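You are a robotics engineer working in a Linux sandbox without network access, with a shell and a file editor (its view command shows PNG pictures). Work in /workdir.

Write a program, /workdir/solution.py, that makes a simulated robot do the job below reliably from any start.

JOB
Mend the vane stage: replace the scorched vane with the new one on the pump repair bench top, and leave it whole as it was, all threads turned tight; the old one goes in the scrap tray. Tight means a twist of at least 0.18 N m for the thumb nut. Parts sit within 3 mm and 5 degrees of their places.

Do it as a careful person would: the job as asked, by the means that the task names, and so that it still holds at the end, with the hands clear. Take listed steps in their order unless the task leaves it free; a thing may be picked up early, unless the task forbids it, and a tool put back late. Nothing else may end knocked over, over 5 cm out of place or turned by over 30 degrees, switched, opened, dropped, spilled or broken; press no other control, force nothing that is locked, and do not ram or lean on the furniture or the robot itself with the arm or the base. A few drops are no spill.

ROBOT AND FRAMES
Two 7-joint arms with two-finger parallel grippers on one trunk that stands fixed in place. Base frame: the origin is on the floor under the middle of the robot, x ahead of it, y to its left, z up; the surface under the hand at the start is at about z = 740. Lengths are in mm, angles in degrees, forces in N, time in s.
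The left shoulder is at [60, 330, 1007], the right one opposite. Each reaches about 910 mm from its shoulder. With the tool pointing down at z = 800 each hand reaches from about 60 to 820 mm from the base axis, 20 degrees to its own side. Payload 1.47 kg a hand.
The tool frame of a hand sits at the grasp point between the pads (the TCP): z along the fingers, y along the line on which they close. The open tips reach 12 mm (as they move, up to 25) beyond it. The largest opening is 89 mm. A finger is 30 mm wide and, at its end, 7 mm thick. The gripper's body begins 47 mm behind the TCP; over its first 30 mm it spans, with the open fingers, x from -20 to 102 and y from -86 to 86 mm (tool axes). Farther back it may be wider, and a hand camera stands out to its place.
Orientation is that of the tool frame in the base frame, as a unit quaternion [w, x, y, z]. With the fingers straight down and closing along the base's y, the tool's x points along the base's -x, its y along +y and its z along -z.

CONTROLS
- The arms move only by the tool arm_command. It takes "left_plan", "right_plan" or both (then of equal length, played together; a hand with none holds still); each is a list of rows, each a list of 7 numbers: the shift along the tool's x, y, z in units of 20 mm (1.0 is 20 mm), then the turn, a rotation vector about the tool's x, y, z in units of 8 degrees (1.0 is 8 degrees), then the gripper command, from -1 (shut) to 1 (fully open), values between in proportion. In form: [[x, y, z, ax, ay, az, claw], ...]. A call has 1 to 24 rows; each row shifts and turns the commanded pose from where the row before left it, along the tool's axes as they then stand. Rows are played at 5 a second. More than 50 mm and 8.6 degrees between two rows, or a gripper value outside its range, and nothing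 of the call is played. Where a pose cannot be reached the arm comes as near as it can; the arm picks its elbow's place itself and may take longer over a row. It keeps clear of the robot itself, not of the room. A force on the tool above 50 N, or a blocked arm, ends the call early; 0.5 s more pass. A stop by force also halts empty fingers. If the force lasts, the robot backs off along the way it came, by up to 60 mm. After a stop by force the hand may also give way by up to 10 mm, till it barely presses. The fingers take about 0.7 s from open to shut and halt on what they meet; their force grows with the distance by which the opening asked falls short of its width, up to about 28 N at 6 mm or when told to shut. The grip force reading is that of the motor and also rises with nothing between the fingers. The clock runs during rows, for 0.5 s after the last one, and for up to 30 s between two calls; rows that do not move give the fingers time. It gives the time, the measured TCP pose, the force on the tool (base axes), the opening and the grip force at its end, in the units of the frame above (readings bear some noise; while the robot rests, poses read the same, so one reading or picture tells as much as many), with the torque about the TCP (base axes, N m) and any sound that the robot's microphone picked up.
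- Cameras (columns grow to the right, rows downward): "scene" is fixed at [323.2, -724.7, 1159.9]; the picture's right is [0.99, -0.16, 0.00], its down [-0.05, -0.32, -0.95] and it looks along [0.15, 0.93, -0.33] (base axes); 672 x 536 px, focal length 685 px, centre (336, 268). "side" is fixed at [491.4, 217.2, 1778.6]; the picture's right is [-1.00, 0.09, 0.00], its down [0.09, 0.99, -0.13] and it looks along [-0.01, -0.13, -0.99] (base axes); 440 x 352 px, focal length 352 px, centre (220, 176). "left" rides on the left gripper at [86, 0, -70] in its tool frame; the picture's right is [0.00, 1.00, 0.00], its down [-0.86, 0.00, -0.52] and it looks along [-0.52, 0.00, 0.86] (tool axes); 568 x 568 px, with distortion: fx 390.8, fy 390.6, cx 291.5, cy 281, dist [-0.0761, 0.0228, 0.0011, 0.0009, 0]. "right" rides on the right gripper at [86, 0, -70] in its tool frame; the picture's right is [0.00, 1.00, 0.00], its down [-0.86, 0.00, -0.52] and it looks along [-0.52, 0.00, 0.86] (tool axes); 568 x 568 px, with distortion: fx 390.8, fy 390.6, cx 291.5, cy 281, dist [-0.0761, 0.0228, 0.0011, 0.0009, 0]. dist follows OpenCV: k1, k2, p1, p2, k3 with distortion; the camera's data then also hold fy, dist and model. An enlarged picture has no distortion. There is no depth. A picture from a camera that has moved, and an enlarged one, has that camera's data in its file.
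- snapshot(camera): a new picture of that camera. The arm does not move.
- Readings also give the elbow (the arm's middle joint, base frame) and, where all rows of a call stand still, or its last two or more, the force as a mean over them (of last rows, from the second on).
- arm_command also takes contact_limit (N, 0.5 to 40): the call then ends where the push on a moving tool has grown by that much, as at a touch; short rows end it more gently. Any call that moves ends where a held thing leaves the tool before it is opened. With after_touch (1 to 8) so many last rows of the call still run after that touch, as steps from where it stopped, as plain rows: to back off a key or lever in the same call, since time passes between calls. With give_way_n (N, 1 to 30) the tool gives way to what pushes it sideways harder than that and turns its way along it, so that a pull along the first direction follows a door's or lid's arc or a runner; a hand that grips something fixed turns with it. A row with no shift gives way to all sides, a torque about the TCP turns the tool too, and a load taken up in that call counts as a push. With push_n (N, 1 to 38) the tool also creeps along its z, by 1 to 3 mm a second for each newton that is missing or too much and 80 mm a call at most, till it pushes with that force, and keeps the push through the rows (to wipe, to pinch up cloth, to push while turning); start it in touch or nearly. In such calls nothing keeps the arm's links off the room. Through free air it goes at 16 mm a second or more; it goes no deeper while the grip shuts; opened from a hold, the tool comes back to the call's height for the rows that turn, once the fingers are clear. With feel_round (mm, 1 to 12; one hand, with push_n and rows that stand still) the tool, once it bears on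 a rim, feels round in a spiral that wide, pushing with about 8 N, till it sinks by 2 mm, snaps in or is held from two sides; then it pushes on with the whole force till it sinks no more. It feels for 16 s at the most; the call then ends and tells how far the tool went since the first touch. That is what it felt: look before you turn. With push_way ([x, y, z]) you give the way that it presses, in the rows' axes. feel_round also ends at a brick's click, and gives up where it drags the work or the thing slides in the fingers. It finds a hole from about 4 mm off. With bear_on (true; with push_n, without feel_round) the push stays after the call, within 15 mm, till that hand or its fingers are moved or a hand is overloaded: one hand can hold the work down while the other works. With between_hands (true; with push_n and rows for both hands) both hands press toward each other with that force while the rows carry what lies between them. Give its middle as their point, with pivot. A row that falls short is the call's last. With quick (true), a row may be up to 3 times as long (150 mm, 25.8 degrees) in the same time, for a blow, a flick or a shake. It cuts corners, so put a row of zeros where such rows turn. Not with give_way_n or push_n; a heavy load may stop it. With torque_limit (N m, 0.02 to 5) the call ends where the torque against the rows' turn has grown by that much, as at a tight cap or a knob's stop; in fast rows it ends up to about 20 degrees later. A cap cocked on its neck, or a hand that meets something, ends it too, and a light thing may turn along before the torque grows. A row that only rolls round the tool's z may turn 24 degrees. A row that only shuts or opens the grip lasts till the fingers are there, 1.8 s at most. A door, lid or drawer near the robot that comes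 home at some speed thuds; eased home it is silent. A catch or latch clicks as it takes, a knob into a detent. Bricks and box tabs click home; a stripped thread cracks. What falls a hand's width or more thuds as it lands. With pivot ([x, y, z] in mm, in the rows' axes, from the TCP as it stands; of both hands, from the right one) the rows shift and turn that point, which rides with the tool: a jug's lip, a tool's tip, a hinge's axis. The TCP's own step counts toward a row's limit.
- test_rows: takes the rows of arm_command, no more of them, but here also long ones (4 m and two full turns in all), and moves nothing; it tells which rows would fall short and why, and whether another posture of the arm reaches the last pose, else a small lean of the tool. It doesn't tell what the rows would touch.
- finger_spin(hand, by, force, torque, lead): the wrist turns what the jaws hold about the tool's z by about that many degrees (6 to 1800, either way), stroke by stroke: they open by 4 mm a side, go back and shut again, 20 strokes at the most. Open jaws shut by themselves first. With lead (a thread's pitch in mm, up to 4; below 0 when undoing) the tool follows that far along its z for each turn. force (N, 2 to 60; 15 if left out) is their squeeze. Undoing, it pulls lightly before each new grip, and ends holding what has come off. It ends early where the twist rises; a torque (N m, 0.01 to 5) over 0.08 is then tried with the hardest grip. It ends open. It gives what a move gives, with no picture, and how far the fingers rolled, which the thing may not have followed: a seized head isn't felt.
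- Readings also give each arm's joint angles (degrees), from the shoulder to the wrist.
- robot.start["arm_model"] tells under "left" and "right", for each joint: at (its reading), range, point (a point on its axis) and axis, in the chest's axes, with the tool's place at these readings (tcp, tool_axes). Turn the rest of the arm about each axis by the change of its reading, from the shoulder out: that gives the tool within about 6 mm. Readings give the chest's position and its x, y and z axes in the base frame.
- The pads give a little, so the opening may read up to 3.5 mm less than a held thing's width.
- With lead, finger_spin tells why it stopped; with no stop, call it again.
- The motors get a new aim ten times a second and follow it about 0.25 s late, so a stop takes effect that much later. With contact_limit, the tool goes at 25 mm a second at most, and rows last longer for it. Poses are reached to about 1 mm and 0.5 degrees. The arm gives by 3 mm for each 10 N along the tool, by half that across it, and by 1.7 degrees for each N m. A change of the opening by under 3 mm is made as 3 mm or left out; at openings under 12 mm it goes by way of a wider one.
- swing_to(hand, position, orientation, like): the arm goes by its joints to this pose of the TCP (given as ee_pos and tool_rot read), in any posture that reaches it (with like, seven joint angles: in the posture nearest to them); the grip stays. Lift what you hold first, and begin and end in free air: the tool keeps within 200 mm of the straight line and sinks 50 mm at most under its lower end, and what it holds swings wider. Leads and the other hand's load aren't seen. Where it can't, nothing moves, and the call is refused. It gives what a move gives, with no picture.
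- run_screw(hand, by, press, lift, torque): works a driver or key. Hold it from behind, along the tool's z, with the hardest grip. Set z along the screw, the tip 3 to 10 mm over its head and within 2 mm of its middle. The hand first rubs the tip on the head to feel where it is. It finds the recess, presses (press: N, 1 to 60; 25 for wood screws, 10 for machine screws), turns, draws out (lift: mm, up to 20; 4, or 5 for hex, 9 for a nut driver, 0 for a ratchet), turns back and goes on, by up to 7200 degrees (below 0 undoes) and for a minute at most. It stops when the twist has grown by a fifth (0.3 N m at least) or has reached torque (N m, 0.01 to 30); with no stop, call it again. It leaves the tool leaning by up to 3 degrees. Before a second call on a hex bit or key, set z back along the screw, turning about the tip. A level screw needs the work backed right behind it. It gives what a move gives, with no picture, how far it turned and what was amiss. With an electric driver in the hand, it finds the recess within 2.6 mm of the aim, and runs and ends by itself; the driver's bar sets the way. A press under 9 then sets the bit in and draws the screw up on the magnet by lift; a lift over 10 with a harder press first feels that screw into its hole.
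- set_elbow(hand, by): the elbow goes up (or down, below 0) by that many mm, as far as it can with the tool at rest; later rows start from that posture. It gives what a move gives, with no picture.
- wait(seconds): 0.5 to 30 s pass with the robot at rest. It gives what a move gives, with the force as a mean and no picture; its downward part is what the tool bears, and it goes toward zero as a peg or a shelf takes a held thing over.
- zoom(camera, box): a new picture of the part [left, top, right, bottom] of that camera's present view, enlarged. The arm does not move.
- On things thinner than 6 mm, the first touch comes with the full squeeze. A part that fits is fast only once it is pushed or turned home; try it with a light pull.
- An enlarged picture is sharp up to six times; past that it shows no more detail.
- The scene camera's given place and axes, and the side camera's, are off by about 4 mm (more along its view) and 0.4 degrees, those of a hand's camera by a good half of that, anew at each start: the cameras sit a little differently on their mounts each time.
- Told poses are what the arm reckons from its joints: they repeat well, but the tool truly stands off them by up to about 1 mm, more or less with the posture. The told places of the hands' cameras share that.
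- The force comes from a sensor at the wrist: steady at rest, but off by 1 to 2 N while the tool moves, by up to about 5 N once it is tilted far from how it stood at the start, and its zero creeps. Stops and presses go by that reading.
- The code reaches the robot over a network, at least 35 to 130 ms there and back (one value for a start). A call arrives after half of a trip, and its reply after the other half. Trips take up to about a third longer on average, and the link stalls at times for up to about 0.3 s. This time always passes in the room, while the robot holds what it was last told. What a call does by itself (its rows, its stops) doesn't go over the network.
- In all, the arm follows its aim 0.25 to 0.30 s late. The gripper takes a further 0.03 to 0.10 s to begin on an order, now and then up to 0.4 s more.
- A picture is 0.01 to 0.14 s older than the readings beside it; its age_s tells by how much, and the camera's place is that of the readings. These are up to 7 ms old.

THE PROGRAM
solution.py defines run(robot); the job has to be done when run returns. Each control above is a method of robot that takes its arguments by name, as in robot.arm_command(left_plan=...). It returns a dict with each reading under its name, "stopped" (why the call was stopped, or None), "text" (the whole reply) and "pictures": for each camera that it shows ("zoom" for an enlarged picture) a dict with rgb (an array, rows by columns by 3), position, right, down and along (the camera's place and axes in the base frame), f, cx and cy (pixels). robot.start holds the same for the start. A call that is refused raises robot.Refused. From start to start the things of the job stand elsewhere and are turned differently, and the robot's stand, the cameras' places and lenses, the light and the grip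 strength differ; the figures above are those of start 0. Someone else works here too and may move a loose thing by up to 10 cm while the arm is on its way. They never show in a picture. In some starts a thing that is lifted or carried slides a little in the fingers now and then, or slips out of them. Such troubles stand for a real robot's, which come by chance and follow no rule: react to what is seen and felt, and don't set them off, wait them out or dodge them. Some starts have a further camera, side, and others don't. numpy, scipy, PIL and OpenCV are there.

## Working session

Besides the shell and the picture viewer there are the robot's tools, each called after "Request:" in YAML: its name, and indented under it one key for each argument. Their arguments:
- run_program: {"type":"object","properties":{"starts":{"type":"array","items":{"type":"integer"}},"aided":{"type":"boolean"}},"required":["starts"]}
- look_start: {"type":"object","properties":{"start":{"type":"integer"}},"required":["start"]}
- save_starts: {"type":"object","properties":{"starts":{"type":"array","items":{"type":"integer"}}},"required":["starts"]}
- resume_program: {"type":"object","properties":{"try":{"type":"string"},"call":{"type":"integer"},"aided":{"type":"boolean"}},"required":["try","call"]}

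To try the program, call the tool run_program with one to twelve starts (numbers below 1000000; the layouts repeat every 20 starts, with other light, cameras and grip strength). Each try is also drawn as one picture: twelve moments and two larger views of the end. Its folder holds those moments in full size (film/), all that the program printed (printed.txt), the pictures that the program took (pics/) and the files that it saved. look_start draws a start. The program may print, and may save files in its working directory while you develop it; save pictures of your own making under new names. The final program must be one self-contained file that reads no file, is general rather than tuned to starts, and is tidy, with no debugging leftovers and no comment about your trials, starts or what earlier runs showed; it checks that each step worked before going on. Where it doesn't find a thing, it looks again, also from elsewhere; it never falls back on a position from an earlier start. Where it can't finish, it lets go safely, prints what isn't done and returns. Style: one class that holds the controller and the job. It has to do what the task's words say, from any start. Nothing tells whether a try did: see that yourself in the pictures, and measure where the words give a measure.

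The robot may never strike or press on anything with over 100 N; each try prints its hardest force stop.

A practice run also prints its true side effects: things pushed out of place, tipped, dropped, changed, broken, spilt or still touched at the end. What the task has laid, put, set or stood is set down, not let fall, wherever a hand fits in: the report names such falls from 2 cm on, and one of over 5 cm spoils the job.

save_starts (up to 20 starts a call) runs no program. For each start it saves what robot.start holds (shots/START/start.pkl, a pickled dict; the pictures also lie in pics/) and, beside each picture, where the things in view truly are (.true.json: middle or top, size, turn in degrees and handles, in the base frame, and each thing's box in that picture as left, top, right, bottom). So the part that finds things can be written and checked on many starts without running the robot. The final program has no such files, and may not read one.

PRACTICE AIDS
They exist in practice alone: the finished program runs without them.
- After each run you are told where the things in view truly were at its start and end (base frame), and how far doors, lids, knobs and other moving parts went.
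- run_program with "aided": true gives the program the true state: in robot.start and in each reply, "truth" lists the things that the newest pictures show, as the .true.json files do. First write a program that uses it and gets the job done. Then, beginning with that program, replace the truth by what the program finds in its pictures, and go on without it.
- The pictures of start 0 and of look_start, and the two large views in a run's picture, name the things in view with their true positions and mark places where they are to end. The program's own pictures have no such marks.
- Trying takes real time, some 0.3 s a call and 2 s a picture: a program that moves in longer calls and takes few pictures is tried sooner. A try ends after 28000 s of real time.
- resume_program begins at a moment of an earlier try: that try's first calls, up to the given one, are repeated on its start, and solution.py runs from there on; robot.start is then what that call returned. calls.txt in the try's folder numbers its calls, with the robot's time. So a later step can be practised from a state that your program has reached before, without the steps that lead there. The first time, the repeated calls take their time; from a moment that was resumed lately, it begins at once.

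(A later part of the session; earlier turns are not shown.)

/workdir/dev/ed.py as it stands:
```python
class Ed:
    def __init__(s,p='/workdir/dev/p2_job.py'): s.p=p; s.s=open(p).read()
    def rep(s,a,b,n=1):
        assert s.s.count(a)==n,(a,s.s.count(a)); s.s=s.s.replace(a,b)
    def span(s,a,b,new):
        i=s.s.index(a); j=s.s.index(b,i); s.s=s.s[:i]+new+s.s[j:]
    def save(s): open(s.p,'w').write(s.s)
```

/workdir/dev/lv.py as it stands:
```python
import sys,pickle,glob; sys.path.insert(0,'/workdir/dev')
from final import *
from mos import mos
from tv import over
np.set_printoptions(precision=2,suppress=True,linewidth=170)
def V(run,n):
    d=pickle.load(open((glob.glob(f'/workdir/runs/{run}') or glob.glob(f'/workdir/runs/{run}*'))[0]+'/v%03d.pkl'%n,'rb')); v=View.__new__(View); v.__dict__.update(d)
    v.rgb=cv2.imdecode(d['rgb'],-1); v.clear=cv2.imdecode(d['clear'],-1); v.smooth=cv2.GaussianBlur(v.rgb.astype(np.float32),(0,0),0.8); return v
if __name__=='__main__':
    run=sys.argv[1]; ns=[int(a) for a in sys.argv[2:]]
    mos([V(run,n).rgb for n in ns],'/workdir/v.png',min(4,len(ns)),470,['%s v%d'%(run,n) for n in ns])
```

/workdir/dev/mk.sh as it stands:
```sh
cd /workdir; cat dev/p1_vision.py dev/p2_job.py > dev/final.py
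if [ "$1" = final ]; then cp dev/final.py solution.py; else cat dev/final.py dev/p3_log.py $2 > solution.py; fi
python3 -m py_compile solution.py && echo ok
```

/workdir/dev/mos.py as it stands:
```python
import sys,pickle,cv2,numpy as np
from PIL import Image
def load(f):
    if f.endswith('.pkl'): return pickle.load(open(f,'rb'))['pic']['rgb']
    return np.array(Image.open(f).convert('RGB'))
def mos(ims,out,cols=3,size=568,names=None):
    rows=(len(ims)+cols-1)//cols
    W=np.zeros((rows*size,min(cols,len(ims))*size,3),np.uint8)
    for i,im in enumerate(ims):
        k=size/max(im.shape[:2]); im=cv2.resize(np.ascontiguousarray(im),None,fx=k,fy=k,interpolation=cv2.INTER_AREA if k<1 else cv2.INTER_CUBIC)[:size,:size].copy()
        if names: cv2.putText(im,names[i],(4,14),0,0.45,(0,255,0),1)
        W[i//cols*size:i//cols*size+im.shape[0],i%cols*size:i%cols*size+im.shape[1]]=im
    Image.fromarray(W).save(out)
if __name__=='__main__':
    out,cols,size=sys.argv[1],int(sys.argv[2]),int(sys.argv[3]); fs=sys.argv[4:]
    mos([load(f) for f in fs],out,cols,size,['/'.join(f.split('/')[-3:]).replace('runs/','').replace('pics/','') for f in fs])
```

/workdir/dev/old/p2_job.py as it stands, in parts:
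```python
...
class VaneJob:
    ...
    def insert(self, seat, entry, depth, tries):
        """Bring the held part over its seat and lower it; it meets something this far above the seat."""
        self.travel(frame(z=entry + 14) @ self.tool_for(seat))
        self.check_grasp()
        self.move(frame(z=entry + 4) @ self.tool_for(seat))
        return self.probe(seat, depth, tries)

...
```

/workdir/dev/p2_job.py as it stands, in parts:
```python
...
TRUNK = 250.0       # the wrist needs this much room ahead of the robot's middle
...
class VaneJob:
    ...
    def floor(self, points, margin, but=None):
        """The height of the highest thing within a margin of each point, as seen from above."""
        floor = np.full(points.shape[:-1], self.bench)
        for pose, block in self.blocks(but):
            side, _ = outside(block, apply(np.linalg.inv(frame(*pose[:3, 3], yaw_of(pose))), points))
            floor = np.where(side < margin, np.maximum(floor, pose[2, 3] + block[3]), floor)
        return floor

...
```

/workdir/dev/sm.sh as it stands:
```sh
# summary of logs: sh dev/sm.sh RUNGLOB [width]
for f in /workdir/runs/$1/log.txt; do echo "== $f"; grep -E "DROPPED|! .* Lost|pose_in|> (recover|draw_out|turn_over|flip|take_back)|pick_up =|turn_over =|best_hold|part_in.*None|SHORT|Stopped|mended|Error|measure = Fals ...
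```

```bash
cd /workdir && for d in runs/046_*; do echo $d $(tail -2 $d/log.txt | cut -c1-100); done; sh dev/sm.sh '046_start[45][56]' 210 | grep -E "==|SHORT|DROP"
```

```text
runs/046_start36 880.1 nut_rise thumb nut = 0.28 q1.00 s0.83 The vane stage is mended.
runs/046_start37 1159.0 nut_rise thumb nut = 0.32 q1.00 s0.76 The vane stage is mended.
runs/046_start41 1106.2 nut_rise thumb nut = -0.03 q0.96 s0.83 The vane stage is mended.
runs/046_start43 956.4 nut_rise thumb nut = -0.10 q1.00 s0.79 The vane stage is mended.
runs/046_start44 968.5 nut_rise thumb nut = 0.16 q0.98 s0.83 The vane stage is mended.
runs/046_start45 981.8 nut_rise thumb nut = 0.20 q0.98 s0.82 The vane stage is mended.
runs/046_start47 1013.1 nut_rise thumb nut = 0.22 q1.00 s0.91 The vane stage is mended.
runs/046_start49 1019.3 nut_rise thumb nut = 0.10 q1.00 s0.83 The vane stage is mended.
runs/046_start51 715.0 nut_rise thumb nut = 0.24 q0.98 s0.76 The vane stage is mended.
runs/046_start55 874.0 nut_rise thumb nut = -0.04 q0.96 s0.85 The vane stage is mended.
runs/046_start56 1052.7 nut_rise thumb nut = 0.10 q1.00 s0.83 The vane stage is mended.
runs/046_start58 1013.9 nut_rise thumb nut = 0.28 q0.96 s0.77 The vane stage is mended.
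== /workdir/runs/046_start45/log.txt
 343.5   ! DROPPED scorched vane d87 at rel [ 11.58  64.85 101.71]
 423.9   TRAVEL SHORT <154.6 -365.8 905.0 y-139.8> at <192.7 -361.4 922.2 y-137.9> J [-11.1, -82.5, -1.5, 173.5, -1.6, 88.9, 126.6]
 426.3   TRAVEL SHORT <188.1 -370.1 905.0 y-54.8> at <192.5 -362.8 919.0 y-124.6> J [-5.5, -83.0, -6.4, 173.9, -6.4, 89.1, 118.4]
 428.3   TRAVEL SHORT <194.1 -335.3 905.0 y35.2> at <192.5 -362.9 919.1 y-124.7> J [-5.6, -83.0, -6.4, 173.9, -6.4, 89.1, 118.5]
 431.1   TRAVEL SHORT <161.1 -328.1 905.0 y120.2> at <192.5 -362.9 919.1 y-124.7> J [-5.6, -83.0, -6.4, 173.9, -6.4, 89.1, 118.5]
 438.3   TRAVEL SHORT <192.5 -362.9 949.1 y-124.7> at <192.5 -362.7 920.0 y-124.7> J [-5.5, -82.9, -6.3, 173.7, -6.4, 89.2, 118.5]
 473.9   ! DROPPED scorched vane d138 at rel [-135.6    47.39   45.83]
 546.2   ! DROPPED scorched vane d212 at rel [-100.58  262.21   40.15]
== /workdir/runs/046_start55/log.txt
 149.6   ! DROPPED thumb nut d89 at rel [ -13.14 -137.94   56.3 ]
 279.8   ! DROPPED thumb nut d99 at rel [-95.77  45.57  54.1 ]
 414.2   ! DROPPED scorched vane d57 at rel [-12.52  31.22 101.68]
== /workdir/runs/046_start56/log.txt
 303.9   ! DROPPED stator ring d170 at rel [-114.55 -128.76   36.88]
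 378.0   ! DROPPED scorched vane d81 at rel [  8.45  67.74 101.3 ]
 421.1   TRAVEL SHORT <691.3 -77.4 904.4 y65.4> at <689.9 -77.1 1001.4 y150.0 t0.3,-0.2> J [25.6, 59.9, -19.6, 20.3, 16.9, 100.6, -131.3]
 423.1   TRAVEL SHORT <702.9 -108.3 904.4 y-24.6> at <688.4 -77.7 1004.2 y150.0 t0.2,-0.3> J [25.6, 59.4, -19.6, 20.7, 16.8, 100.8, -131.4]
 428.0   TRAVEL SHORT <703.6 -110.5 904.4 y-109.6> at <682.6 -67.7 1008.3 y60.7> J [23.7, 59.5, -5.3, 18.9, 4.7, 101.5, -38.7]
 475.9   TRAVEL SHORT <690.6 -75.6 969.4 y65.6> at <689.1 -73.1 997.9 y150.8> J [23.5, 57.8, -5.9, 23.9, 5.0, 98.4, -129.6]
 478.9   TRAVEL SHORT <702.1 -106.1 969.4 y-24.4> at <687.2 -71.5 1001.9 y142.8> J [24.0, 56.5, -6.6, 25.9, 5.5, 97.7, -121.7]
 483.5   TRAVEL SHORT <702.8 -108.2 969.4 y-109.4> at <681.8 -61.3 1004.5 y69.6> J [26.4, 57.5, -13.4, 23.8, 11.2, 99.1, -48.7]
 490.2   TRAVEL SHORT <681.8 -61.3 1034.5 y69.6> at <681.1 -61.9 1005.8 y69.6> J [26.4, 57.2, -13.5, 24.2, 11.3, 99.1, -48.8]
 491.9   TRAVEL SHORT <691.2 -77.0 904.4 y150.3> at <680.5 -62.3 1007.5 y69.6> J [26.5, 56.7, -13.5, 24.8, 11.3, 99.0, -48.9]
 493.9   TRAVEL SHORT <692.0 -79.1 904.4 y65.3> at <679.6 -62.9 1012.5 y69.6 t0.3,-0.1> J [26.1, 57.4, -12.8, 22.5, 10.8, 100.3, -48.6]
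 495.9   TRAVEL SHORT <703.5 -110.2 904.4 y-24.7> at <678.8 -63.3 1015.9 y69.6 t0.4,0.0> J [25.8, 57.8, -12.5, 21.2, 10.6, 101.1, -48.4]
 500.4   TRAVEL SHORT <704.2 -112.3 904.4 y-109.7> at <691.5 -89.5 1009.7 y-24.2 t0.3,-0.1> J [22.8, 57.4, -9.2, 22.8, 7.8, 99.8, 43.5]
 608.9   ! DROPPED stator ring d146 at rel [ -0.32  -0.67 102.16]
```

View /workdir/runs/046_start49/film.png

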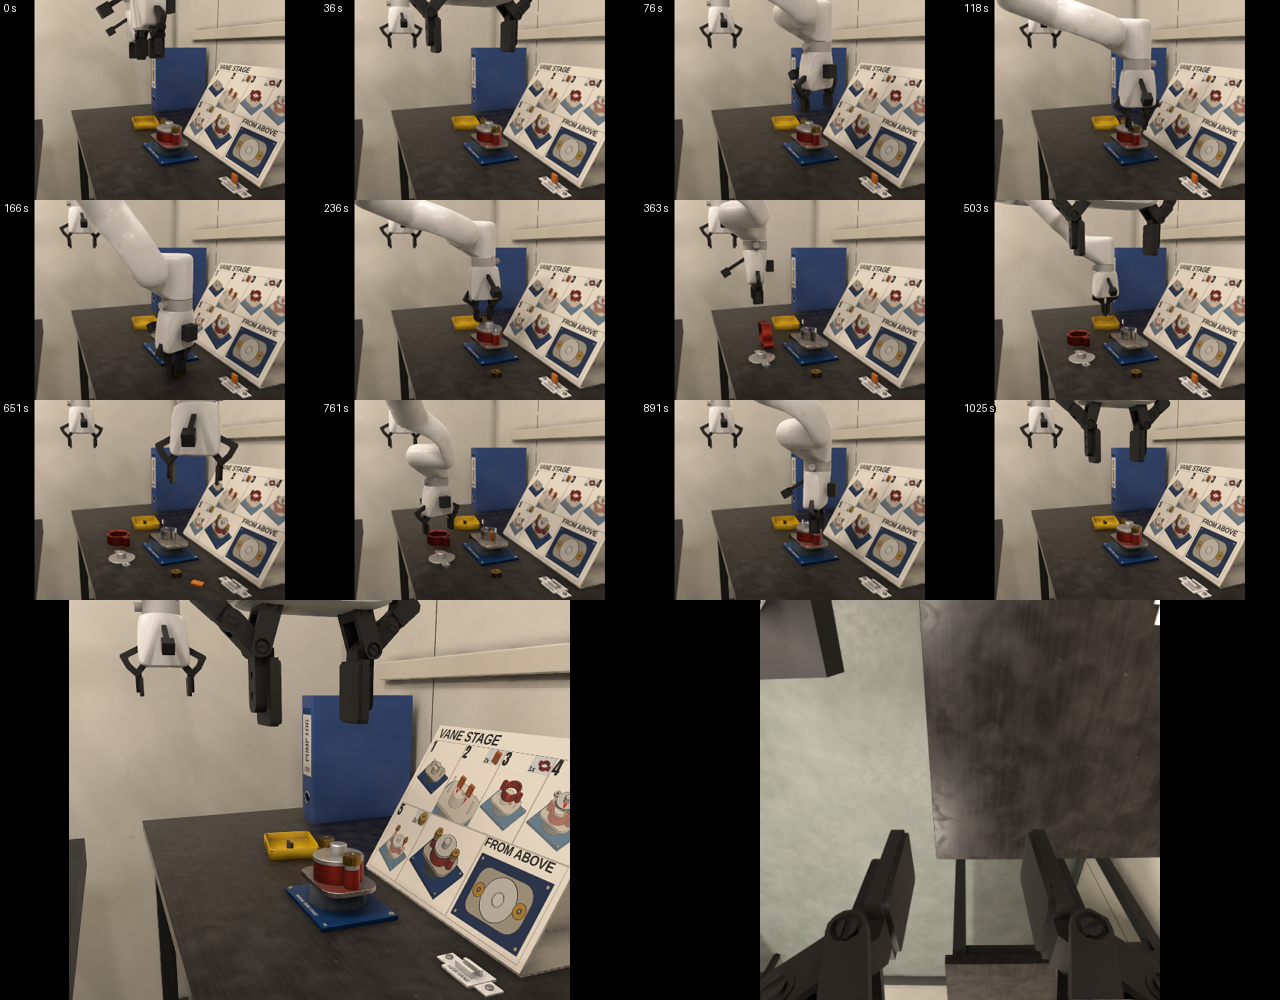

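```bash
cd /workdir && grep -E "DROPPED|likely|pose_in|best_hold|scrapped|vane_at" runs/046_start56/log.txt | sed -n 5,22p | cut -c1-220; echo; grep -E "DROPPED|likely|pose_in|best_hold|scrapped|vane_at" runs/046_start45/log.txt | sed -n 1,22p | cut -c1-220
```

```text
 378.0   ! DROPPED scorched vane d81 at rel [  8.45  67.74 101.3 ]
 378.0  scrapped = False 
 381.5  vane_at scorched vane <597.7 -21.8 786.8 y90.1> = None q0.38 s-1.00
 400.2   likely_points (v37,v38,v39,v40) scorched vane [605.79  67.8  842.1 ] = ([725.79 -82.2  746.8 ],[692.79 -67.2  794.8 ]) 
 429.1   pose_in (v41,v42,v43,v44) scorched vane [725.79 -82.2  746.8 ] = <735.3 -76.2 740.4 y-53.4 t-16.4,3.6> q0.79 s-1.00
 429.1   best_hold scorched vane = (grip18,<714.3 -82.3 773.6 y40.1 t19.3,-1.2>) 
 450.3  scrapped = False 
 461.4  vane_at scorched vane <597.7 -21.8 786.8 y90.1> = None q0.33 s-1.00
 484.6   likely_points (v46,v47,v48,v49) scorched vane [735.31 -76.22 740.44] = ([723.31 -85.22 745.4 ]) 
 501.5   pose_in (v50,v51,v52,v53) scorched vane [723.31 -85.22 745.4 ] = <741.8 -70.5 744.5 y132.6 t-42.2,-38.7> q0.79 s-1.00
 501.5   best_hold scorched vane = (grip29,<729.9 -78.9 768.7 y-47.3 t19.2,-21.3>) 
 546.5  scrapped = True 
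 562.1  vane_at new vane <595.0 -22.3 785.4 y90.1> = None q0.29 s-1.00
 591.8  vane_at new vane <595.0 -22.3 785.4 y90.1> = <595.5 -22.2 785.4 y89.7> q1.00 s1.00
 608.9   ! DROPPED stator ring d146 at rel [ -0.32  -0.67 102.16]
 628.5     likely_points (v64,v65,v66,v67) stator ring [594.92  -1.35 841.56] = ([432.92  37.65 761.4 ],[351.92  31.65 745.4 ],[513.92  43.65 769.4 ]) 
 648.3     pose_in (v68,v69,v70,v71) stator ring [432.92  37.65 761.4 ] = <431.6 30.7 753.1 y-161.9 t-11.0,17.1> q0.78 s-1.00
 648.3     best_hold stator ring = (grip78,<415.7 43.1 779.8 y-20.7 t-4.4,-11.8>) 

 330.0  vane_at scorched vane <495.8 -121.7 786.1 y90.2> = <495.5 -121.2 786.1 y91.7> q0.95 s1.00
 343.5   ! DROPPED scorched vane d87 at rel [ 11.58  64.85 101.71]
 343.5  scrapped = False 
 347.3  vane_at scorched vane <495.8 -121.7 786.1 y90.2> = None q0.38 s-1.00
 366.4   likely_points (v29,v30,v31,v32) scorched vane [507.28 -34.83 841.81] = () 
 387.2   pose_in (v33,v34,v35,v36) scorched vane [495.69 -99.68 830.1 ] = None q0.50 s-1.00
 415.1   likely_points (v37,v38,v39,v40) scorched vane [ 395.69 -319.68  830.1 ] = ([ 173.69 -349.68  762.  ],[ 374.69 -202.68  746.  ]) 
 432.1   pose_in (v41,v42,v43,v44) scorched vane [ 173.69 -349.68  762.  ] = None q0.31 s-1.00
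 454.5   pose_in (v45,v46,v47,v48) scorched vane [ 374.69 -202.68  746.  ] = <367.4 -202.2 748.4 y-12.4 t56.2,10.9> q0.96 s-1.00
 454.5   best_hold scorched vane = (grip6,<358.0 -203.9 767.4 y11.0>) 
 473.9   ! DROPPED scorched vane d138 at rel [-135.6    47.39   45.83]
 473.9  scrapped = False 
 484.7  vane_at scorched vane <495.8 -121.7 786.1 y90.2> = None q0.24 s-1.00
 503.6   likely_points (v50,v51,v52,v53) scorched vane [359.66 -51.5  785.83] = ([413.66 -66.5  746.1 ],[239.66 -36.5  762.1 ],[245.66  -6.5  762.1 ]) 
 524.2   pose_in (v54,v55,v56,v57) scorched vane [413.66 -66.5  746.1 ] = <405.7 -65.6 742.3 y82.7 t56.8,-7.3> q0.89 s-1.00
 524.2   best_hold scorched vane = (grip18,<416.1 -67.0 768.9 y-7.4 t14.7,-1.7>) 
 546.2   ! DROPPED scorched vane d212 at rel [-100.58  262.21   40.15]
 546.2  scrapped = False 
 552.8  vane_at scorched vane <495.8 -121.7 786.1 y90.2> = None q0.45 s-1.00
 576.0   likely_points (v59,v60,v61,v62) scorched vane [395.12 162.53 780.25] = ([434.12 102.53 746.1 ],[494.12 -29.47 802.1 ]) 
 596.5   pose_in (v63,v64,v65,v66) scorched vane [434.12 102.53 746.1 ] = <439.1 97.7 742.6 y-114.6 t-52.1,23.8> q0.90 s-1.00
 596.5   best_hold scorched vane = (grip29,<430.3 113.3 765.9 y-114.6>) 
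```

```bash
cd /workdir && cat > /tmp/ed3.py <<'EOF'
import sys; sys.path.insert(0,'/workdir/dev')
from ed import Ed
e=Ed()
e.rep('''        evidence = np.dstack(evidence) * (points[..., 2] < floor[..., None] + 30)
''','''        evidence = np.dstack(evidence) * (points[..., 2] < floor[..., None] + 30) * (points[..., 0] > TRUNK - 50)
''')
e.save()
EOF
python3 /tmp/ed3.py; (cat dev/e8.py; echo "_SEED=3") > /tmp/x.py; sh dev/mk.sh dev /tmp/x.py
```

```text
ok
```

Request:
run_program:
  starts: [60,61,62,63,64,65,66,67,68,69,70,71]
  aided: true

```text
start 60: the program ran to its end; ended at 1355 s after 865 calls; force stops 0; side effects: none; picture: runs/047_start60/film.png
truly, at the start (base frame, mm): vane middle [506.0, -200.0, 758.0], turned -90.0 degrees; stator ring middle [446.0, 50.0, 801.0], turned -90.0 degrees; end cover middle [446.0, 50.0, 828.0], turned -90.0 degrees; thumb nut middle [446.0, 100.0, 830.0], turned -90.0 degrees; thumb nut middle [446.0, 0.0, 830.0], turned -90.0 degrees; scrap top [547.0, 359.0, 744.0], turned -123.0 degrees; vane stage leaflet middle [719.0, 28.0, 873.0], turned -77.0 degrees
truly, at the end (base frame, mm): vane middle [445.0, 29.0, 800.0], turned 90.0 degrees; vane middle [446.0, 71.0, 800.0], turned -90.0 degrees; stator ring middle [446.0, 51.0, 801.0], turned -90.0 degrees; end cover middle [446.0, 50.0, 828.0], turned -90.0 degrees; thumb nut middle [446.0, 100.0, 830.0], turned 99.0 degrees; thumb nut middle [446.0, 0.0, 830.0], turned 80.0 degrees; scorched vane middle [544.0, 358.0, 758.0], turned -105.0 degrees; scrap top [547.0, 359.0, 744.0], turned -123.0 degrees; scrap tray middle [547.0, 359.0, 752.0], turned -123.0 degrees; ring binder middle [736.0, 590.0, 899.0], turned -90.0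 degrees
 307.1   ! DROPPED stator ring d186 at rel [-104.03 -165.08   37.64]
 436.9   ! DROPPED new vane d244 at rel [  1.61 -21.    99.85]
 895.7   ! DROPPED new vane d93 at rel [-16.41 -91.39  53.31]
end t 1355.4 real 757 short 0 unwind 5 lost 3 seek 9

start 61: the program ran to its end; ended at 861 s after 547 calls; force stops 0; side effects: none; picture: runs/047_start61/film.png
truly, at the start (base frame, mm): vane middle [606.0, -200.0, 758.0], turned -90.0 degrees; stator ring middle [546.0, 50.0, 801.0], turned -90.0 degrees; end cover middle [546.0, 50.0, 828.0], turned -90.0 degrees; thumb nut middle [546.0, 100.0, 830.0], turned -90.0 degrees; thumb nut middle [546.0, 0.0, 830.0], turned -90.0 degrees; scrap top [476.0, 346.0, 744.0], turned -68.0 degrees; scrap tray middle [476.0, 346.0, 752.0], turned -68.0 degrees
truly, at the end (base frame, mm): vane middle [546.0, 29.0, 800.0], turned -90.0 degrees; vane middle [546.0, 71.0, 800.0], turned -90.0 degrees; stator ring middle [546.0, 50.0, 801.0], turned -90.0 degrees; end cover middle [546.0, 51.0, 828.0], turned -90.0 degrees; thumb nut middle [546.0, 100.0, 830.0], turned 101.0 degrees; thumb nut middle [546.0, 0.0, 830.0], turned -50.0 degrees; scorched vane middle [475.0, 348.0, 758.0], turned -90.0 degrees; scrap top [476.0, 346.0, 744.0], turned -68.0 degrees; scrap tray middle [476.0, 346.0, 752.0], turned -68.0 degrees
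 153.6   ! DROPPED thumb nut d23 at rel [ -5.1  -73.74 104.4 ]
 379.3   ! DROPPED end cover d168 at rel [-150.62  -60.77   37.74]
 441.1   ! DROPPED stator ring d202 at rel [-150.91  134.99   37.18]
end t 860.8 real 523 short 0 unwind 3 lost 3 seek 2

start 62: the program ran to its end; ended at 1101 s after 689 calls; force stops 0; side effects: none; picture: runs/047_start62/film.png
truly, at the start (base frame, mm): vane middle [506.0, -200.0, 758.0], turned -90.0 degrees; stator ring middle [446.0, 50.0, 801.0], turned -90.0 degrees; end cover middle [446.0, 50.0, 828.0], turned -90.0 degrees; thumb nut middle [446.0, 100.0, 830.0], turned -90.0 degrees; thumb nut middle [446.0, 0.0, 830.0], turned -90.0 degrees; scrap top [391.0, 334.0, 744.0], turned -64.0 degrees; scrap tray middle [391.0, 334.0, 752.0], turned -64.0 degrees; vane stage leaflet middle [666.0, 126.0, 873.0], turned -92.0 degrees
truly, at the end (base frame, mm): vane middle [446.0, 28.0, 800.0], turned -90.0 degrees; vane middle [446.0, 71.0, 800.0], turned -90.0 degrees; stator ring middle [326.0, 185.0, 755.0], turned -90.0 degrees; end cover middle [341.0, -114.0, 752.0], turned -90.0 degrees; thumb nut middle [445.0, 164.0, 747.0], turned 133.0 degrees; thumb nut middle [447.0, -101.0, 747.0], turned 99.0 degrees; scorched vane middle [386.0, 333.0, 758.0], turned -88.0 degrees; scrap top [391.0, 334.0, 744.0], turned -64.0 degrees; scrap tray middle [391.0, 334.0, 752.0], turned -64.0 degrees; ring binder middle [736.0, 590.0, 899.0], turned -90.0 degrees
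 539.4   ! DROPPED new vane d191 at rel [  1.37 -47.56 100.52]
 778.4   ! DROPPED new vane d37 at rel [ -19.11 -149.8    36.19]
1094.6 ! put_in_vane Unfinished the new vane is not in its slot
end t 1100.6 real 614 short 0 unwind 3 lost 5 seek 9

start 63: the program ran to its end; ended at 858 s after 512 calls; force stops 0; side effects: none; picture: runs/047_start63/film.png
truly, at the start (base frame, mm): vane middle [556.0, -250.0, 758.0], turned -90.0 degrees; stator ring middle [496.0, 0.0, 801.0], turned -90.0 degrees; end cover middle [496.0, 0.0, 828.0], turned -90.0 degrees; thumb nut middle [496.0, 50.0, 830.0], turned -90.0 degrees; thumb nut middle [496.0, -50.0, 830.0], turned -90.0 degrees; scrap top [486.0, 325.0, 744.0], turned -70.0 degrees; scrap tray middle [486.0, 325.0, 752.0], turned -70.0 degrees
truly, at the end (base frame, mm): vane middle [497.0, -22.0, 800.0], turned -90.0 degrees; vane middle [496.0, 21.0, 800.0], turned -90.0 degrees; stator ring middle [497.0, 0.0, 801.0], turned -90.0 degrees; end cover middle [496.0, 1.0, 828.0], turned -90.0 degrees; thumb nut middle [496.0, 50.0, 830.0], turned -61.0 degrees; thumb nut middle [496.0, -50.0, 830.0], turned 76.0 degrees; scorched vane middle [479.0, 325.0, 758.0], turned -89.0 degrees; scrap top [486.0, 325.0, 744.0], turned -70.0 degrees; scrap tray middle [486.0, 325.0, 752.0], turned -70.0 degrees
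 294.8   ! DROPPED end cover d110 at rel [-113.12    0.16   59.4 ]
 524.4   ! DROPPED stator ring d63 at rel [-85.06 -96.25  53.39]
end t 858.2 real 545 short 0 unwind 1 lost 2 seek 2

start 64: the program ran to its end; ended at 684 s after 429 calls; force stops 0; side effects: none; picture: runs/047_start64/film.png
truly, at the start (base frame, mm): vane middle [606.0, -350.0, 758.0], turned -90.0 degrees; stator ring middle [546.0, -100.0, 801.0], turned -90.0 degrees; end cover middle [546.0, -100.0, 828.0], turned -90.0 degrees; thumb nut middle [546.0, -50.0, 830.0], turned -90.0 degrees; thumb nut middle [546.0, -150.0, 830.0], turned -90.0 degrees; scrap top [573.0, 181.0, 744.0], turned -108.0 degrees; scrap tray middle [573.0, 181.0, 752.0], turned -108.0 degrees
truly, at the end (base frame, mm): vane middle [606.0, -350.0, 758.0], turned -90.0 degrees; vane middle [546.0, -79.0, 800.0], turned -90.0 degrees; stator ring middle [515.0, -265.0, 755.0], turned -150.0 degrees; end cover middle [396.0, -54.0, 752.0], turned -120.0 degrees; thumb nut middle [532.0, 33.0, 747.0], turned 114.0 degrees; thumb nut middle [426.0, -144.0, 747.0], turned 124.0 degrees; scorched vane middle [563.0, 64.0, 754.0], turned -85.0 degrees; scrap top [573.0, 181.0, 744.0], turned -108.0 degrees; scrap tray middle [573.0, 181.0, 752.0], turned -108.0 degrees
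 283.8   ! DROPPED thumb nut d117 at rel [-14.71 149.85  38.1 ]
 413.4   ! DROPPED scorched vane d233 at rel [ 20.68 224.12  40.7 ]
 671.1  ! seek Unfinished the scorched vane was not found
 671.1 ! take_out_vane Unfinished the scorched vane was not found
end t 683.5 real 476 short 0 unwind 2 lost 2 seek 2

start 65: the program ran to its end; ended at 882 s after 547 calls; force stops 0; side effects: none; picture: runs/047_start65/film.png
truly, at the start (base frame, mm): vane middle [556.0, -350.0, 758.0], turned -90.0 degrees; stator ring middle [496.0, -100.0, 801.0], turned -90.0 degrees; end cover middle [496.0, -100.0, 828.0], turned -90.0 degrees; thumb nut middle [496.0, -50.0, 830.0], turned -90.0 degrees; thumb nut middle [496.0, -150.0, 830.0], turned -90.0 degrees; scrap top [539.0, 199.0, 744.0], turned -61.0 degrees; scrap tray middle [539.0, 199.0, 752.0], turned -61.0 degrees
truly, at the end (base frame, mm): stator ring middle [496.0, -100.0, 801.0], turned -90.0 degrees; end cover middle [496.0, -99.0, 828.0], turned -90.0 degrees; thumb nut middle [496.0, -50.0, 830.0], turned 107.0 degrees; thumb nut middle [496.0, -150.0, 830.0], turned 78.0 degrees; scorched vane middle [533.0, 199.0, 758.0], turned -90.0 degrees; scrap top [539.0, 199.0, 744.0], turned -61.0 degrees; scrap tray middle [539.0, 199.0, 752.0], turned -61.0 degrees
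 283.9   ! DROPPED end cover d157 at rel [-149.78   -0.35   36.11]
 463.2   ! DROPPED stator ring d174 at rel [-13.87  19.78 102.03]
 526.6     ! DROPPED stator ring d36 at rel [-25.74  88.04  90.49]
end t 882.1 real 553 short 0 unwind 0 lost 3 seek 3

start 66: the program ran to its end; ended at 1012 s after 596 calls; force stops 0; side effects: none; picture: runs/047_start66/film.png
truly, at the start (base frame, mm): vane middle [556.0, -300.0, 758.0], turned -90.0 degrees; stator ring middle [496.0, -50.0, 801.0], turned -90.0 degrees; end cover middle [496.0, -50.0, 828.0], turned -90.0 degrees; thumb nut middle [496.0, 0.0, 830.0], turned -90.0 degrees; thumb nut middle [496.0, -100.0, 830.0], turned -90.0 degrees; scrap top [620.0, 261.0, 744.0], turned -68.0 degrees; scrap tray middle [620.0, 261.0, 752.0], turned -68.0 degrees
truly, at the end (base frame, mm): 
 321.2   ! DROPPED end cover d10 at rel [-24.05   0.09 102.26]
 508.6   ! DROPPED scorched vane d13 at rel [  0.55   6.85 102.04]
 637.2   ! DROPPED new vane d137 at rel [  26.21 -134.13   38.1 ]
end t 1012.1 real 653 short 0 unwind 1 lost 3 seek 3

start 67: the program ran to its end; ended at 956 s after 609 calls; force stops 0; side effects: none; picture: runs/047_start67/film.png
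truly, at the start (base frame, mm): vane middle [656.0, -200.0, 758.0], turned -90.0 degrees; stator ring middle [596.0, 50.0, 801.0], turned -90.0 degrees; end cover middle [596.0, 50.0, 828.0], turned -90.0 degrees; thumb nut middle [596.0, 100.0, 830.0], turned -90.0 degrees; thumb nut middle [596.0, 0.0, 830.0], turned -90.0 degrees; scrap top [556.0, 280.0, 744.0], turned -63.0 degrees; scrap tray middle [556.0, 280.0, 752.0], turned -63.0 degrees
truly, at the end (base frame, mm): vane middle [596.0, 29.0, 800.0], turned -90.0 degrees; stator ring middle [596.0, 50.0, 801.0], turned -90.0 degrees; end cover middle [596.0, 50.0, 828.0], turned -90.0 degrees; thumb nut middle [596.0, 100.0, 830.0], turned 120.0 degrees; thumb nut middle [596.0, 0.0, 830.0], turned 98.0 degrees; scorched vane middle [553.0, 272.0, 747.0], turned -118.0 degrees; scrap top [556.0, 280.0, 744.0], turned -63.0 degrees; scrap tray middle [556.0, 280.0, 752.0], turned -63.0 degrees
 153.0   ! DROPPED thumb nut d103 at rel [ -29.65 -150.78   37.31]
 415.9   ! DROPPED scorched vane d38 at rel [ -9.07  33.52 101.8 ]
 522.9   ! DROPPED scorched vane d82 at rel [-15.24  45.46 110.91]
end t 956.3 real 601 short 6 unwind 3 lost 3 seek 4

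start 68: the program ran to its end; ended at 795 s after 519 calls; force stops 0; side effects: none; picture: runs/047_start68/film.png
truly, at the start (base frame, mm): vane middle [556.0, -300.0, 758.0], turned -90.0 degrees; stator ring middle [496.0, -50.0, 801.0], turned -90.0 degrees; end cover middle [496.0, -50.0, 828.0], turned -90.0 degrees; thumb nut middle [496.0, 0.0, 830.0], turned -90.0 degrees; thumb nut middle [496.0, -100.0, 830.0], turned -90.0 degrees; scrap top [522.0, 239.0, 744.0], turned -97.0 degrees; scrap tray middle [522.0, 239.0, 752.0], turned -97.0 degrees; vane stage leaflet middle [743.0, -74.0, 873.0], turned -93.0 degrees
truly, at the end (base frame, mm): vane middle [496.0, -71.0, 800.0], turned -89.0 degrees; vane middle [496.0, -29.0, 800.0], turned -90.0 degrees; stator ring middle [496.0, -50.0, 801.0], turned -90.0 degrees; end cover middle [496.0, -50.0, 828.0], turned -90.0 degrees; thumb nut middle [496.0, 0.0, 830.0], turned 88.0 degrees; thumb nut middle [496.0, -100.0, 830.0], turned 71.0 degrees; scorched vane middle [522.0, 240.0, 758.0], turned -90.0 degrees; scrap top [522.0, 239.0, 744.0], turned -97.0 degrees; scrap tray middle [522.0, 239.0, 752.0], turned -97.0 degrees
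 416.5   ! DROPPED stator ring d158 at rel [-14.47 -20.95 101.29]
 489.5   ! DROPPED stator ring d157 at rel [  0.12  -0.02 102.22]
end t 795.3 real 500 short 0 unwind 2 lost 2 seek 2

start 69: the program ran to its end; ended at 1094 s after 695 calls; force stops 0; side effects: none; picture: runs/047_start69/film.png
truly, at the start (base frame, mm): vane middle [606.0, -350.0, 758.0], turned -90.0 degrees; stator ring middle [546.0, -100.0, 801.0], turned -90.0 degrees; end cover middle [546.0, -100.0, 828.0], turned -90.0 degrees; thumb nut middle [546.0, -50.0, 830.0], turned -90.0 degrees; thumb nut middle [546.0, -150.0, 830.0], turned -90.0 degrees; scrap top [568.0, 200.0, 744.0], turned -100.0 degrees; scrap tray middle [568.0, 200.0, 752.0], turned -100.0 degrees; vane stage leaflet middle [756.0, -170.0, 873.0], turned -91.0 degrees
truly, at the end (base frame, mm): vane middle [546.0, -121.0, 800.0], turned -90.0 degrees; vane middle [546.0, -79.0, 800.0], turned -90.0 degrees; stator ring middle [546.0, -100.0, 801.0], turned -90.0 degrees; end cover middle [546.0, -100.0, 828.0], turned -90.0 degrees; thumb nut middle [546.0, -50.0, 830.0], turned 90.0 degrees; thumb nut middle [546.0, -150.0, 830.0], turned -33.0 degrees; scorched vane middle [567.0, 201.0, 747.0], turned 150.0 degrees; scrap top [568.0, 200.0, 744.0], turned -100.0 degrees; scrap tray middle [568.0, 200.0, 752.0], turned -100.0 degrees
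 158.9   ! DROPPED thumb nut d45 at rel [-49.22 -46.86 102.5 ]
 340.1   ! DROPPED end cover d78 at rel [-74.64  30.05  82.51]
 519.2   ! DROPPED scorched vane d259 at rel [ 16.89 239.48  40.2 ]
end t 1093.6 real 692 short 2 unwind 1 lost 5 seek 3

start 70: the program ran to its end; ended at 780 s after 478 calls; force stops 0; side effects: none; picture: runs/047_start70/film.png
truly, at the start (base frame, mm): vane middle [556.0, -250.0, 758.0], turned -90.0 degrees; stator ring middle [496.0, 0.0, 801.0], turned -90.0 degrees; end cover middle [496.0, 0.0, 828.0], turned -90.0 degrees; thumb nut middle [496.0, 50.0, 830.0], turned -90.0 degrees; thumb nut middle [496.0, -50.0, 830.0], turned -90.0 degrees; scrap top [575.0, 281.0, 744.0], turned -81.0 degrees; vane stage leaflet middle [751.0, -82.0, 873.0], turned -75.0 degrees; scrap tray middle [575.0, 281.0, 752.0], turned -81.0 degrees
truly, at the end (base frame, mm): vane middle [496.0, -21.0, 800.0], turned -90.0 degrees; stator ring middle [496.0, 0.0, 801.0], turned -90.0 degrees; end cover middle [496.0, 0.0, 828.0], turned -90.0 degrees; thumb nut middle [496.0, 50.0, 830.0], turned 67.0 degrees; thumb nut middle [496.0, -50.0, 830.0], turned 52.0 degrees; scorched vane middle [575.0, 281.0, 753.0], turned -128.0 degrees; scrap top [575.0, 281.0, 744.0], turned -81.0 degrees; scrap tray middle [575.0, 281.0, 752.0], turned -81.0 degrees
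 308.6   ! DROPPED stator ring d194 at rel [-105.08 -166.12   36.96]
 387.4   ! DROPPED scorched vane d227 at rel [ -0.11 224.67  41.24]
end t 779.7 real 489 short 0 unwind 1 lost 2 seek 2

start 71: the program ran to its end; ended at 816 s after 519 calls; force stops 0; side effects: none; picture: runs/047_start71/film.png
truly, at the start (base frame, mm): vane middle [556.0, -300.0, 758.0], turned -90.0 degrees; stator ring middle [496.0, -50.0, 801.0], turned -90.0 degrees; end cover middle [496.0, -50.0, 828.0], turned -90.0 degrees; thumb nut middle [496.0, 0.0, 830.0], turned -90.0 degrees; thumb nut middle [496.0, -100.0, 830.0], turned -90.0 degrees; scrap top [543.0, 270.0, 744.0], turned -113.0 degrees; scrap tray middle [543.0, 270.0, 752.0], turned -113.0 degrees; vane stage leaflet middle [736.0, -107.0, 873.0], turned -93.0 degrees
truly, at the end (base frame, mm): stator ring middle [497.0, -50.0, 801.0], turned -90.0 degrees; end cover middle [497.0, -50.0, 828.0], turned -90.0 degrees; thumb nut middle [496.0, 0.0, 830.0], turned 91.0 degrees; thumb nut middle [496.0, -100.0, 830.0], turned 59.0 degrees; scorched vane middle [544.0, 272.0, 753.0], turned 55.0 degrees; scrap top [543.0, 270.0, 744.0], turned -113.0 degrees; scrap tray middle [543.0, 270.0, 752.0], turned -113.0 degrees
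 356.4   ! DROPPED scorched vane d21 at rel [  4.07   7.64 101.18]
 370.4   ! DROPPED scorched vane d71 at rel [ 10.13  47.69 102.71]
 511.5   ! DROPPED stator ring d184 at rel [-12.88  21.95 102.01]
end t 815.6 real 522 short 0 unwind 1 lost 3 seek 2
```

```bash
cd /workdir && tail -n2 runs/047_start66/log.txt | cut -c1-100; sh dev/sm.sh '047_start6[02]' 170 | grep -v "part_in\|> recover" | tail -n 90; grep -E "DROPPED|likely|pose_in|best_hold|scrapped|vane_at" runs/047_start64/log.txt | cut -c1-220
```

```text
1006.5  nut_rise thumb nut = 0.12 q1.00 s0.83
The vane stage is mended.
== /workdir/runs/047_start60/log.txt
 307.1   ! DROPPED stator ring d186 at rel [-104.03 -165.08   37.64]
 307.1  ! park Lost 
 343.1    pose_in (v29,v30,v31,v32) stator ring [356.01 -91.12 753.9 ] = <360.5 -80.3 739.9 y79.2> q0.83 s-1.00
 436.9   ! DROPPED new vane d244 at rel [  1.61 -21.    99.85]
 436.9  ! into_slot Lost 
 478.8    pose_in (v49,v50,v51,v52) new vane [482.66 -55.04 745.9 ] = <498.2 -59.4 742.8 y-102.0 t-56.1,11.9> q0.98 s-1.00
 478.8    best_hold new vane = (grip29,<483.2 -60.8 766.2 y78.1 t-0.4,0.1>) 
 493.2   pick_up = True 
 545.5    pose_in (v58,v59,v60,v61) new vane [ 440.89 -163.49  745.9 ] = <415.7 -157.1 742.9 y77.7 t56.0,-12.3> q0.99 s-1.00
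 545.5    best_hold new vane = (grip18,<421.0 -158.4 766.6 y-12.3 t0.1,0.3>) 
 560.9   pick_up = True 
 618.0    pose_in (v67,v68,v69,v70) new vane [ 410.21 -157.    745.9 ] = <391.2 -170.1 742.6 y-42.2 t38.5,42.4> q0.98 s-1.00
 618.0    best_hold new vane = (grip18,<409.1 -150.2 769.8 y47.8 t-19.2,-21.2>) 
 635.3   pick_up = True 
 694.1    pose_in (v77,v78,v79,v80) new vane [ 400.19 -160.3   745.9 ] = <400.5 -160.3 739.9 y16.2> q0.95 s-1.00
 694.1    best_hold new vane = (grip6,<383.2 -165.3 776.2 y16.2>) 
 711.4   pick_up = True 
 767.2    pose_in (v87,v88,v89,v90) new vane [ 444.69 -159.62  745.9 ] = <445.3 -160.4 739.9 y-164.4> q0.98 s-1.00
 767.2    best_hold new vane = (grip6,<428.0 -165.2 776.2 y15.6>) 
 785.4   pick_up = True 
 844.6    pose_in (v97,v98,v99,v100) new vane [ 447.91 -160.02  753.9 ] = <444.8 -161.2 739.9 y-164.7> q0.97 s-1.00
 844.6    best_hold new vane = (grip6,<427.4 -165.9 776.2 y15.3>) 
 862.9   pick_up = True 
 895.7   ! DROPPED new vane d93 at rel [-16.41 -91.39  53.31]
 895.7  ! into_slot Lost 
 942.9    pose_in (v108,v109,v110,v111) new vane [452.63 -68.43 745.9 ] = <437.5 -64.0 748.9 y-11.6 t55.2,-15.5> q0.96 s-1.00
 942.9    best_hold new vane = (grip6,<428.4 -61.5 767.8 y-15.7>) 
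 958.7   pick_up = True 
1011.8    pose_in (v117,v118,v119,v120) new vane [340.6   31.41 745.9 ] = <338.1 22.6 748.8 y21.6 t14.8,55.3> q0.93 s-1.00
1011.8    best_hold new vane = (grip6,<345.6 51.6 775.5 y74.8 t-7.1,-27.8>) 
1029.1   pick_up = True 
The vane stage is mended.
== /workdir/runs/047_start62/log.txt
 253.1  ! park Lost 
 294.7    pose_in (v23,v24,v25,v26) thumb nut [444.16 163.41 753.6 ] = <443.4 163.8 739.6 y-97.3> q0.97 s-1.00
 447.2   ! feel_to Lost 
 447.2  ! lift Lost 
 492.2    pose_in (v49,v50,v51,v52) new vane [ 504.28 -212.64  761.6 ] = <505.7 -212.5 743.4 y-90.3 t-0.3,-0.1> q0.79 s-1.00
 492.2    best_hold new vane = (grip6,<505.4 -227.5 785.6 y89.7 t0.3,-0.0>) 
 509.0   pick_up = True 
 539.4   ! DROPPED new vane d191 at rel [  1.37 -47.56 100.52]
 539.4  ! into_slot Lost 
 582.7    pose_in (v60,v61,v62,v63) new vane [461.09 -78.16 745.6 ] = <453.2 -72.2 742.7 y48.1 t42.6,-38.3> q0.90 s-1.00
 582.7    best_hold new vane = (grip29,<456.9 -89.7 764.5 y48.1>) 
 598.2   pick_up = True 
 652.1    pose_in (v69,v70,v71,v72) new vane [ 434.31 -163.19  745.6 ] = <419.2 -149.8 742.2 y-131.9 t42.7,-38.3> q0.97 s-1.00
 652.1    best_hold new vane = (grip18,<436.6 -165.4 769.7 y-41.8 t-21.3,19.2>) 
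 673.8   pick_up = False 
 721.7    pose_in (v78,v79,v80,v81) new vane [ 386.24 -215.76  745.6 ] = <377.6 -209.1 742.4 y48.4 t42.8,-38.0> q0.90 s-1.00
 721.7    best_hold new vane = (grip18,<397.6 -226.9 769.6 y-41.6 t-21.4,19.0>) 
 741.6   pick_up = True 
 778.4   ! DROPPED new vane d37 at rel [ -19.11 -149.8    36.19]
 778.4  ! into_slot Lost 
 821.9    pose_in (v89,v90,v91,v92) new vane [ 434.6 -123.4  745.6] = <429.6 -122.9 748.4 y4.4 t57.0,5.9> q0.96 s-1.00
 821.9    best_hold new vane = (grip6,<420.1 -123.9 770.3 y5.9>) 
 840.0   pick_up = True 
 894.4    pose_in (v98,v99,v100,v101) new vane [412.16 -71.78 745.6 ] = <403.5 -77.8 748.3 y43.9 t47.0,32.7> q0.98 s-1.00
 894.4    best_hold new vane = (grip6,<417.4 -68.1 782.6 y34.9 t-23.5,-16.3>) 
 911.2   pick_up = False 
 959.2    pose_in (v107,v108,v109,v110) new vane [412.5  -71.75 745.6 ] = <403.4 -77.6 748.4 y91.0 t47.0,32.8> q0.92 s-1.00
 959.2    best_hold new vane = (grip6,<395.7 -83.1 767.2 y35.0>) 
 975.2   pick_up = True 
1030.4    pose_in (v116,v117,v118,v119) new vane [339.94  19.53 745.6 ] = <345.9 33.6 748.5 y-135.5 t-23.6,-52.2> q0.97 s-1.00
1030.4    best_hold new vane = (grip6,<345.7 33.0 772.6 y65.8 t-11.8,-26.1>) 
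1047.2   pick_up = True 
Stopped: the new vane is not in its slot. Not done: put the new vane in, put the stator ring on, put the end cover on, tighten the first thumb nut, tighten the second thu
 283.8   ! DROPPED thumb nut d117 at rel [-14.71 149.85  38.1 ]
 304.6    likely_points (v21,v22,v23,v24) thumb nut [531.72  50.88 778.  ] = ([531.72  32.88 745.9 ],[564.72 239.88 777.9 ],[603.72 209.88 793.9 ]) 
 323.7    pose_in (v25,v26,v27,v28) thumb nut [531.72  32.88 745.9 ] = <532.2 33.9 739.9 y99.6> q0.95 s-1.00
 398.9  vane_at scorched vane <546.0 -121.7 785.6 y90.2> = <545.9 -121.0 785.6 y91.7> q0.86 s1.00
 413.4   ! DROPPED scorched vane d233 at rel [ 20.68 224.12  40.7 ]
 419.9  scrapped = False 
 423.9  vane_at scorched vane <546.0 -121.7 785.6 y90.2> = None q0.29 s-1.00
 442.2   likely_points (v42,v43,v44,v45) scorched vane [566.5  124.32 780.3 ] = () 
 471.1   likely_points (v46,v47,v48,v49) scorched vane [ 445.83 -319.8   829.6 ] = ([ 295.83 -343.8   753.9 ]) 
 492.4   pose_in (v50,v51,v52,v53) scorched vane [ 295.83 -343.8   753.9 ] = None q0.27 s-1.00
 516.8   likely_points (v54,v55,v56,v57) scorched vane [445.83 120.2  829.6 ] = ([286.83 222.2  761.9 ],[301.83  63.2  753.9 ]) 
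 548.9   pose_in (v58,v59,v60,v61) scorched vane [286.83 222.2  761.9 ] = None q0.31 s-1.00
 570.7   pose_in (v62,v63,v64,v65) scorched vane [301.83  63.2  753.9 ] = None q0.32 s-1.00
 592.4   likely_points (v66,v67,v68,v69) scorched vane [445.83 -99.8  829.6 ] = ([295.83  59.2  745.6 ]) 
 613.6   pose_in (v70,v71,v72,v73) scorched vane [295.83  59.2  745.6 ] = None q0.31 s-1.00
 642.3   likely_points (v74,v75,v76,v77) scorched vane [ 445.83 -519.8   829.6 ] = () 
 671.1   likely_points (v78,v79,v80,v81) scorched vane [445.83 320.2  829.6 ] = () 
```

```bash
cd /workdir && awk '$1>640 && $1<890' runs/047_start60/log.txt | cut -c1-170 | grep -v "likely\|> seek" | head -48; python3 dev/lv.py 047_start64 42 43 44 45
```

```text
 646.8    feel_to <409.4 -185.9 761.8 y107.4 t-14.9,47.3> = 3.81  at <409.5 -186.2 765.6 y107.7 t-14.7,47.5> F [-1.2, -0.9, 0.8] w 18.0
 646.8    > release right <400.2 -160.3 739.9 y17.4>
 653.1  vane_at new vane <444.9 28.1 785.9 y90.0> = None q0.29 s-1.00
 657.7  part_in v72 new vane <400.2 -160.3 739.9 y-162.6> 18 = None q1.00 s0.00
 657.7  > recover right new vane
 694.1    pose_in (v77,v78,v79,v80) new vane [ 400.19 -160.3   745.9 ] = <400.5 -160.3 739.9 y16.2> q0.95 s-1.00
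 694.1   > pick_up right new vane
 694.1    best_hold new vane = (grip6,<383.2 -165.3 776.2 y16.2>) 
 705.2    feel_to <383.2 -165.3 821.2 y16.2> = 1.39  at <383.4 -165.2 819.8 y16.0> F [-0.6, -0.4, 0.2] w 16.6
 709.3    feel_to <383.2 -165.3 774.2 y16.2> = -0.09  at <383.2 -165.3 774.1 y15.9> F [-0.5, -0.8, 0.2] w 16.6
 710.3    close_on new vane <400.5 -160.3 739.9 y16.2> grip6 = True  at <383.4 -165.3 774.2 y15.9> F [-0.5, -0.8, 0.1] w 6.1
 711.4     feel_to <383.2 -165.3 788.2 y16.2> 14 = -0.32  at <382.7 -164.8 788.5 y15.9> F [-0.8, -0.4, -0.1] w 6.1
 711.4    lift = True 
 711.4   pick_up = True 
 711.4   > park right right None
 719.1    feel_to <428.2 -166.2 770.0 y16.2> = 3.99  at <427.8 -165.7 774.0 y16.0> F [-0.5, -0.7, 0.6] w 6.1
 719.1    > release right <444.7 -159.6 739.9 y16.0>
 726.8  vane_at new vane <444.9 28.1 785.9 y90.0> = None q0.31 s-1.00
 731.2  part_in v82 new vane <444.7 -159.6 739.9 y-164.0> 18 = None q1.00 s0.00
 731.2  > recover right new vane
 767.2    pose_in (v87,v88,v89,v90) new vane [ 444.69 -159.62  745.9 ] = <445.3 -160.4 739.9 y-164.4> q0.98 s-1.00
 767.2   > pick_up right new vane
 767.2    best_hold new vane = (grip6,<428.0 -165.2 776.2 y15.6>) 
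 778.3    feel_to <428.0 -165.2 821.2 y15.6> = 0.91  at <428.9 -165.2 821.4 y15.9 t-0.3,-0.2> F [-0.8, -1.1, -0.1] w 15.5
 783.2    feel_to <428.0 -165.2 774.2 y15.6> = -0.29  at <427.7 -165.4 773.9 y15.9 t-0.4,-0.2> F [-0.5, -0.4, -0.3] w 15.5
 784.2    close_on new vane <445.3 -160.4 739.9 y-164.4> grip6 = True  at <427.7 -165.4 773.9 y15.9 t-0.4,-0.2> F [-0.9, -0.4, -0.1] w 6.1
 785.4     feel_to <428.0 -165.2 788.2 y15.6> 14 = 0.59  at <427.6 -165.3 787.6 y15.9 t-0.4,-0.2> F [-0.8, -0.9, 0.2] w 6.1
 785.4    lift = True 
 785.4   pick_up = True 
 785.4   > park right right None
 792.9    feel_to <427.7 -166.1 769.7 y15.6 t-0.5,-0.1> = 4.10  at <427.6 -166.2 773.8 y15.9 t-0.3,-0.0> F [-0.4, -0.4, 0.4] w 6.1
 792.9    > release right <444.9 -160.0 739.9 y-164.1>
 800.5  vane_at new vane <444.9 28.1 785.9 y90.0> = None q0.33 s-1.00
 805.1  part_in v92 new vane <444.9 -160.0 739.9 y-164.1> 18 = None q1.00 s0.07
 805.1  > recover right new vane
 816.4    UNWIND [-61.0, -31.1, 75.5, 120.5, 31.7, 71.5, -67.7] -> [25.5, -5.0, 0.4, 122.1, 0.2, 63.3, -42.7] <456.3 -136.2 968.8 y68.6 t-0.4,-0.0>
 844.6    pose_in (v97,v98,v99,v100) new vane [ 447.91 -160.02  753.9 ] = <444.8 -161.2 739.9 y-164.7> q0.97 s-1.00
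 844.6   > pick_up right new vane
 844.6    best_hold new vane = (grip6,<427.4 -165.9 776.2 y15.3>) 
 855.8    feel_to <427.4 -165.9 821.2 y15.3> = 0.92  at <427.5 -166.8 821.6 y15.4 t0.2,-0.3> F [-0.6, 0.1, 0.1] w 15.5
 860.7    feel_to <427.4 -165.9 774.2 y15.3> = 0.21  at <426.5 -165.5 774.4 y15.4 t0.3,-0.4> F [-0.5, 0.0, 0.2] w 15.5
 861.7    close_on new vane <444.8 -161.2 739.9 y-164.7> grip6 = True  at <427.6 -166.1 774.4 y15.4 t0.3,-0.4> F [-0.5, 0.0, 0.0] w 6.1
 862.9     feel_to <427.4 -165.9 788.2 y15.3> 14 = -0.42  at <427.0 -166.0 788.6 y15.4 t0.2,-0.3> F [-0.5, 0.1, -0.3] w 6.1
 862.9    lift = True 
 862.9   pick_up = True 
 862.9   > park right right None
 871.1    feel_to <388.3 -173.6 770.2 y45.3> = 4.40  at <388.3 -173.3 774.6 y45.2 t0.3,-0.1> F [-0.3, 0.1, 0.6] w 6.1
 871.1    > release right <400.1 -159.9 739.9 y-134.8>
```

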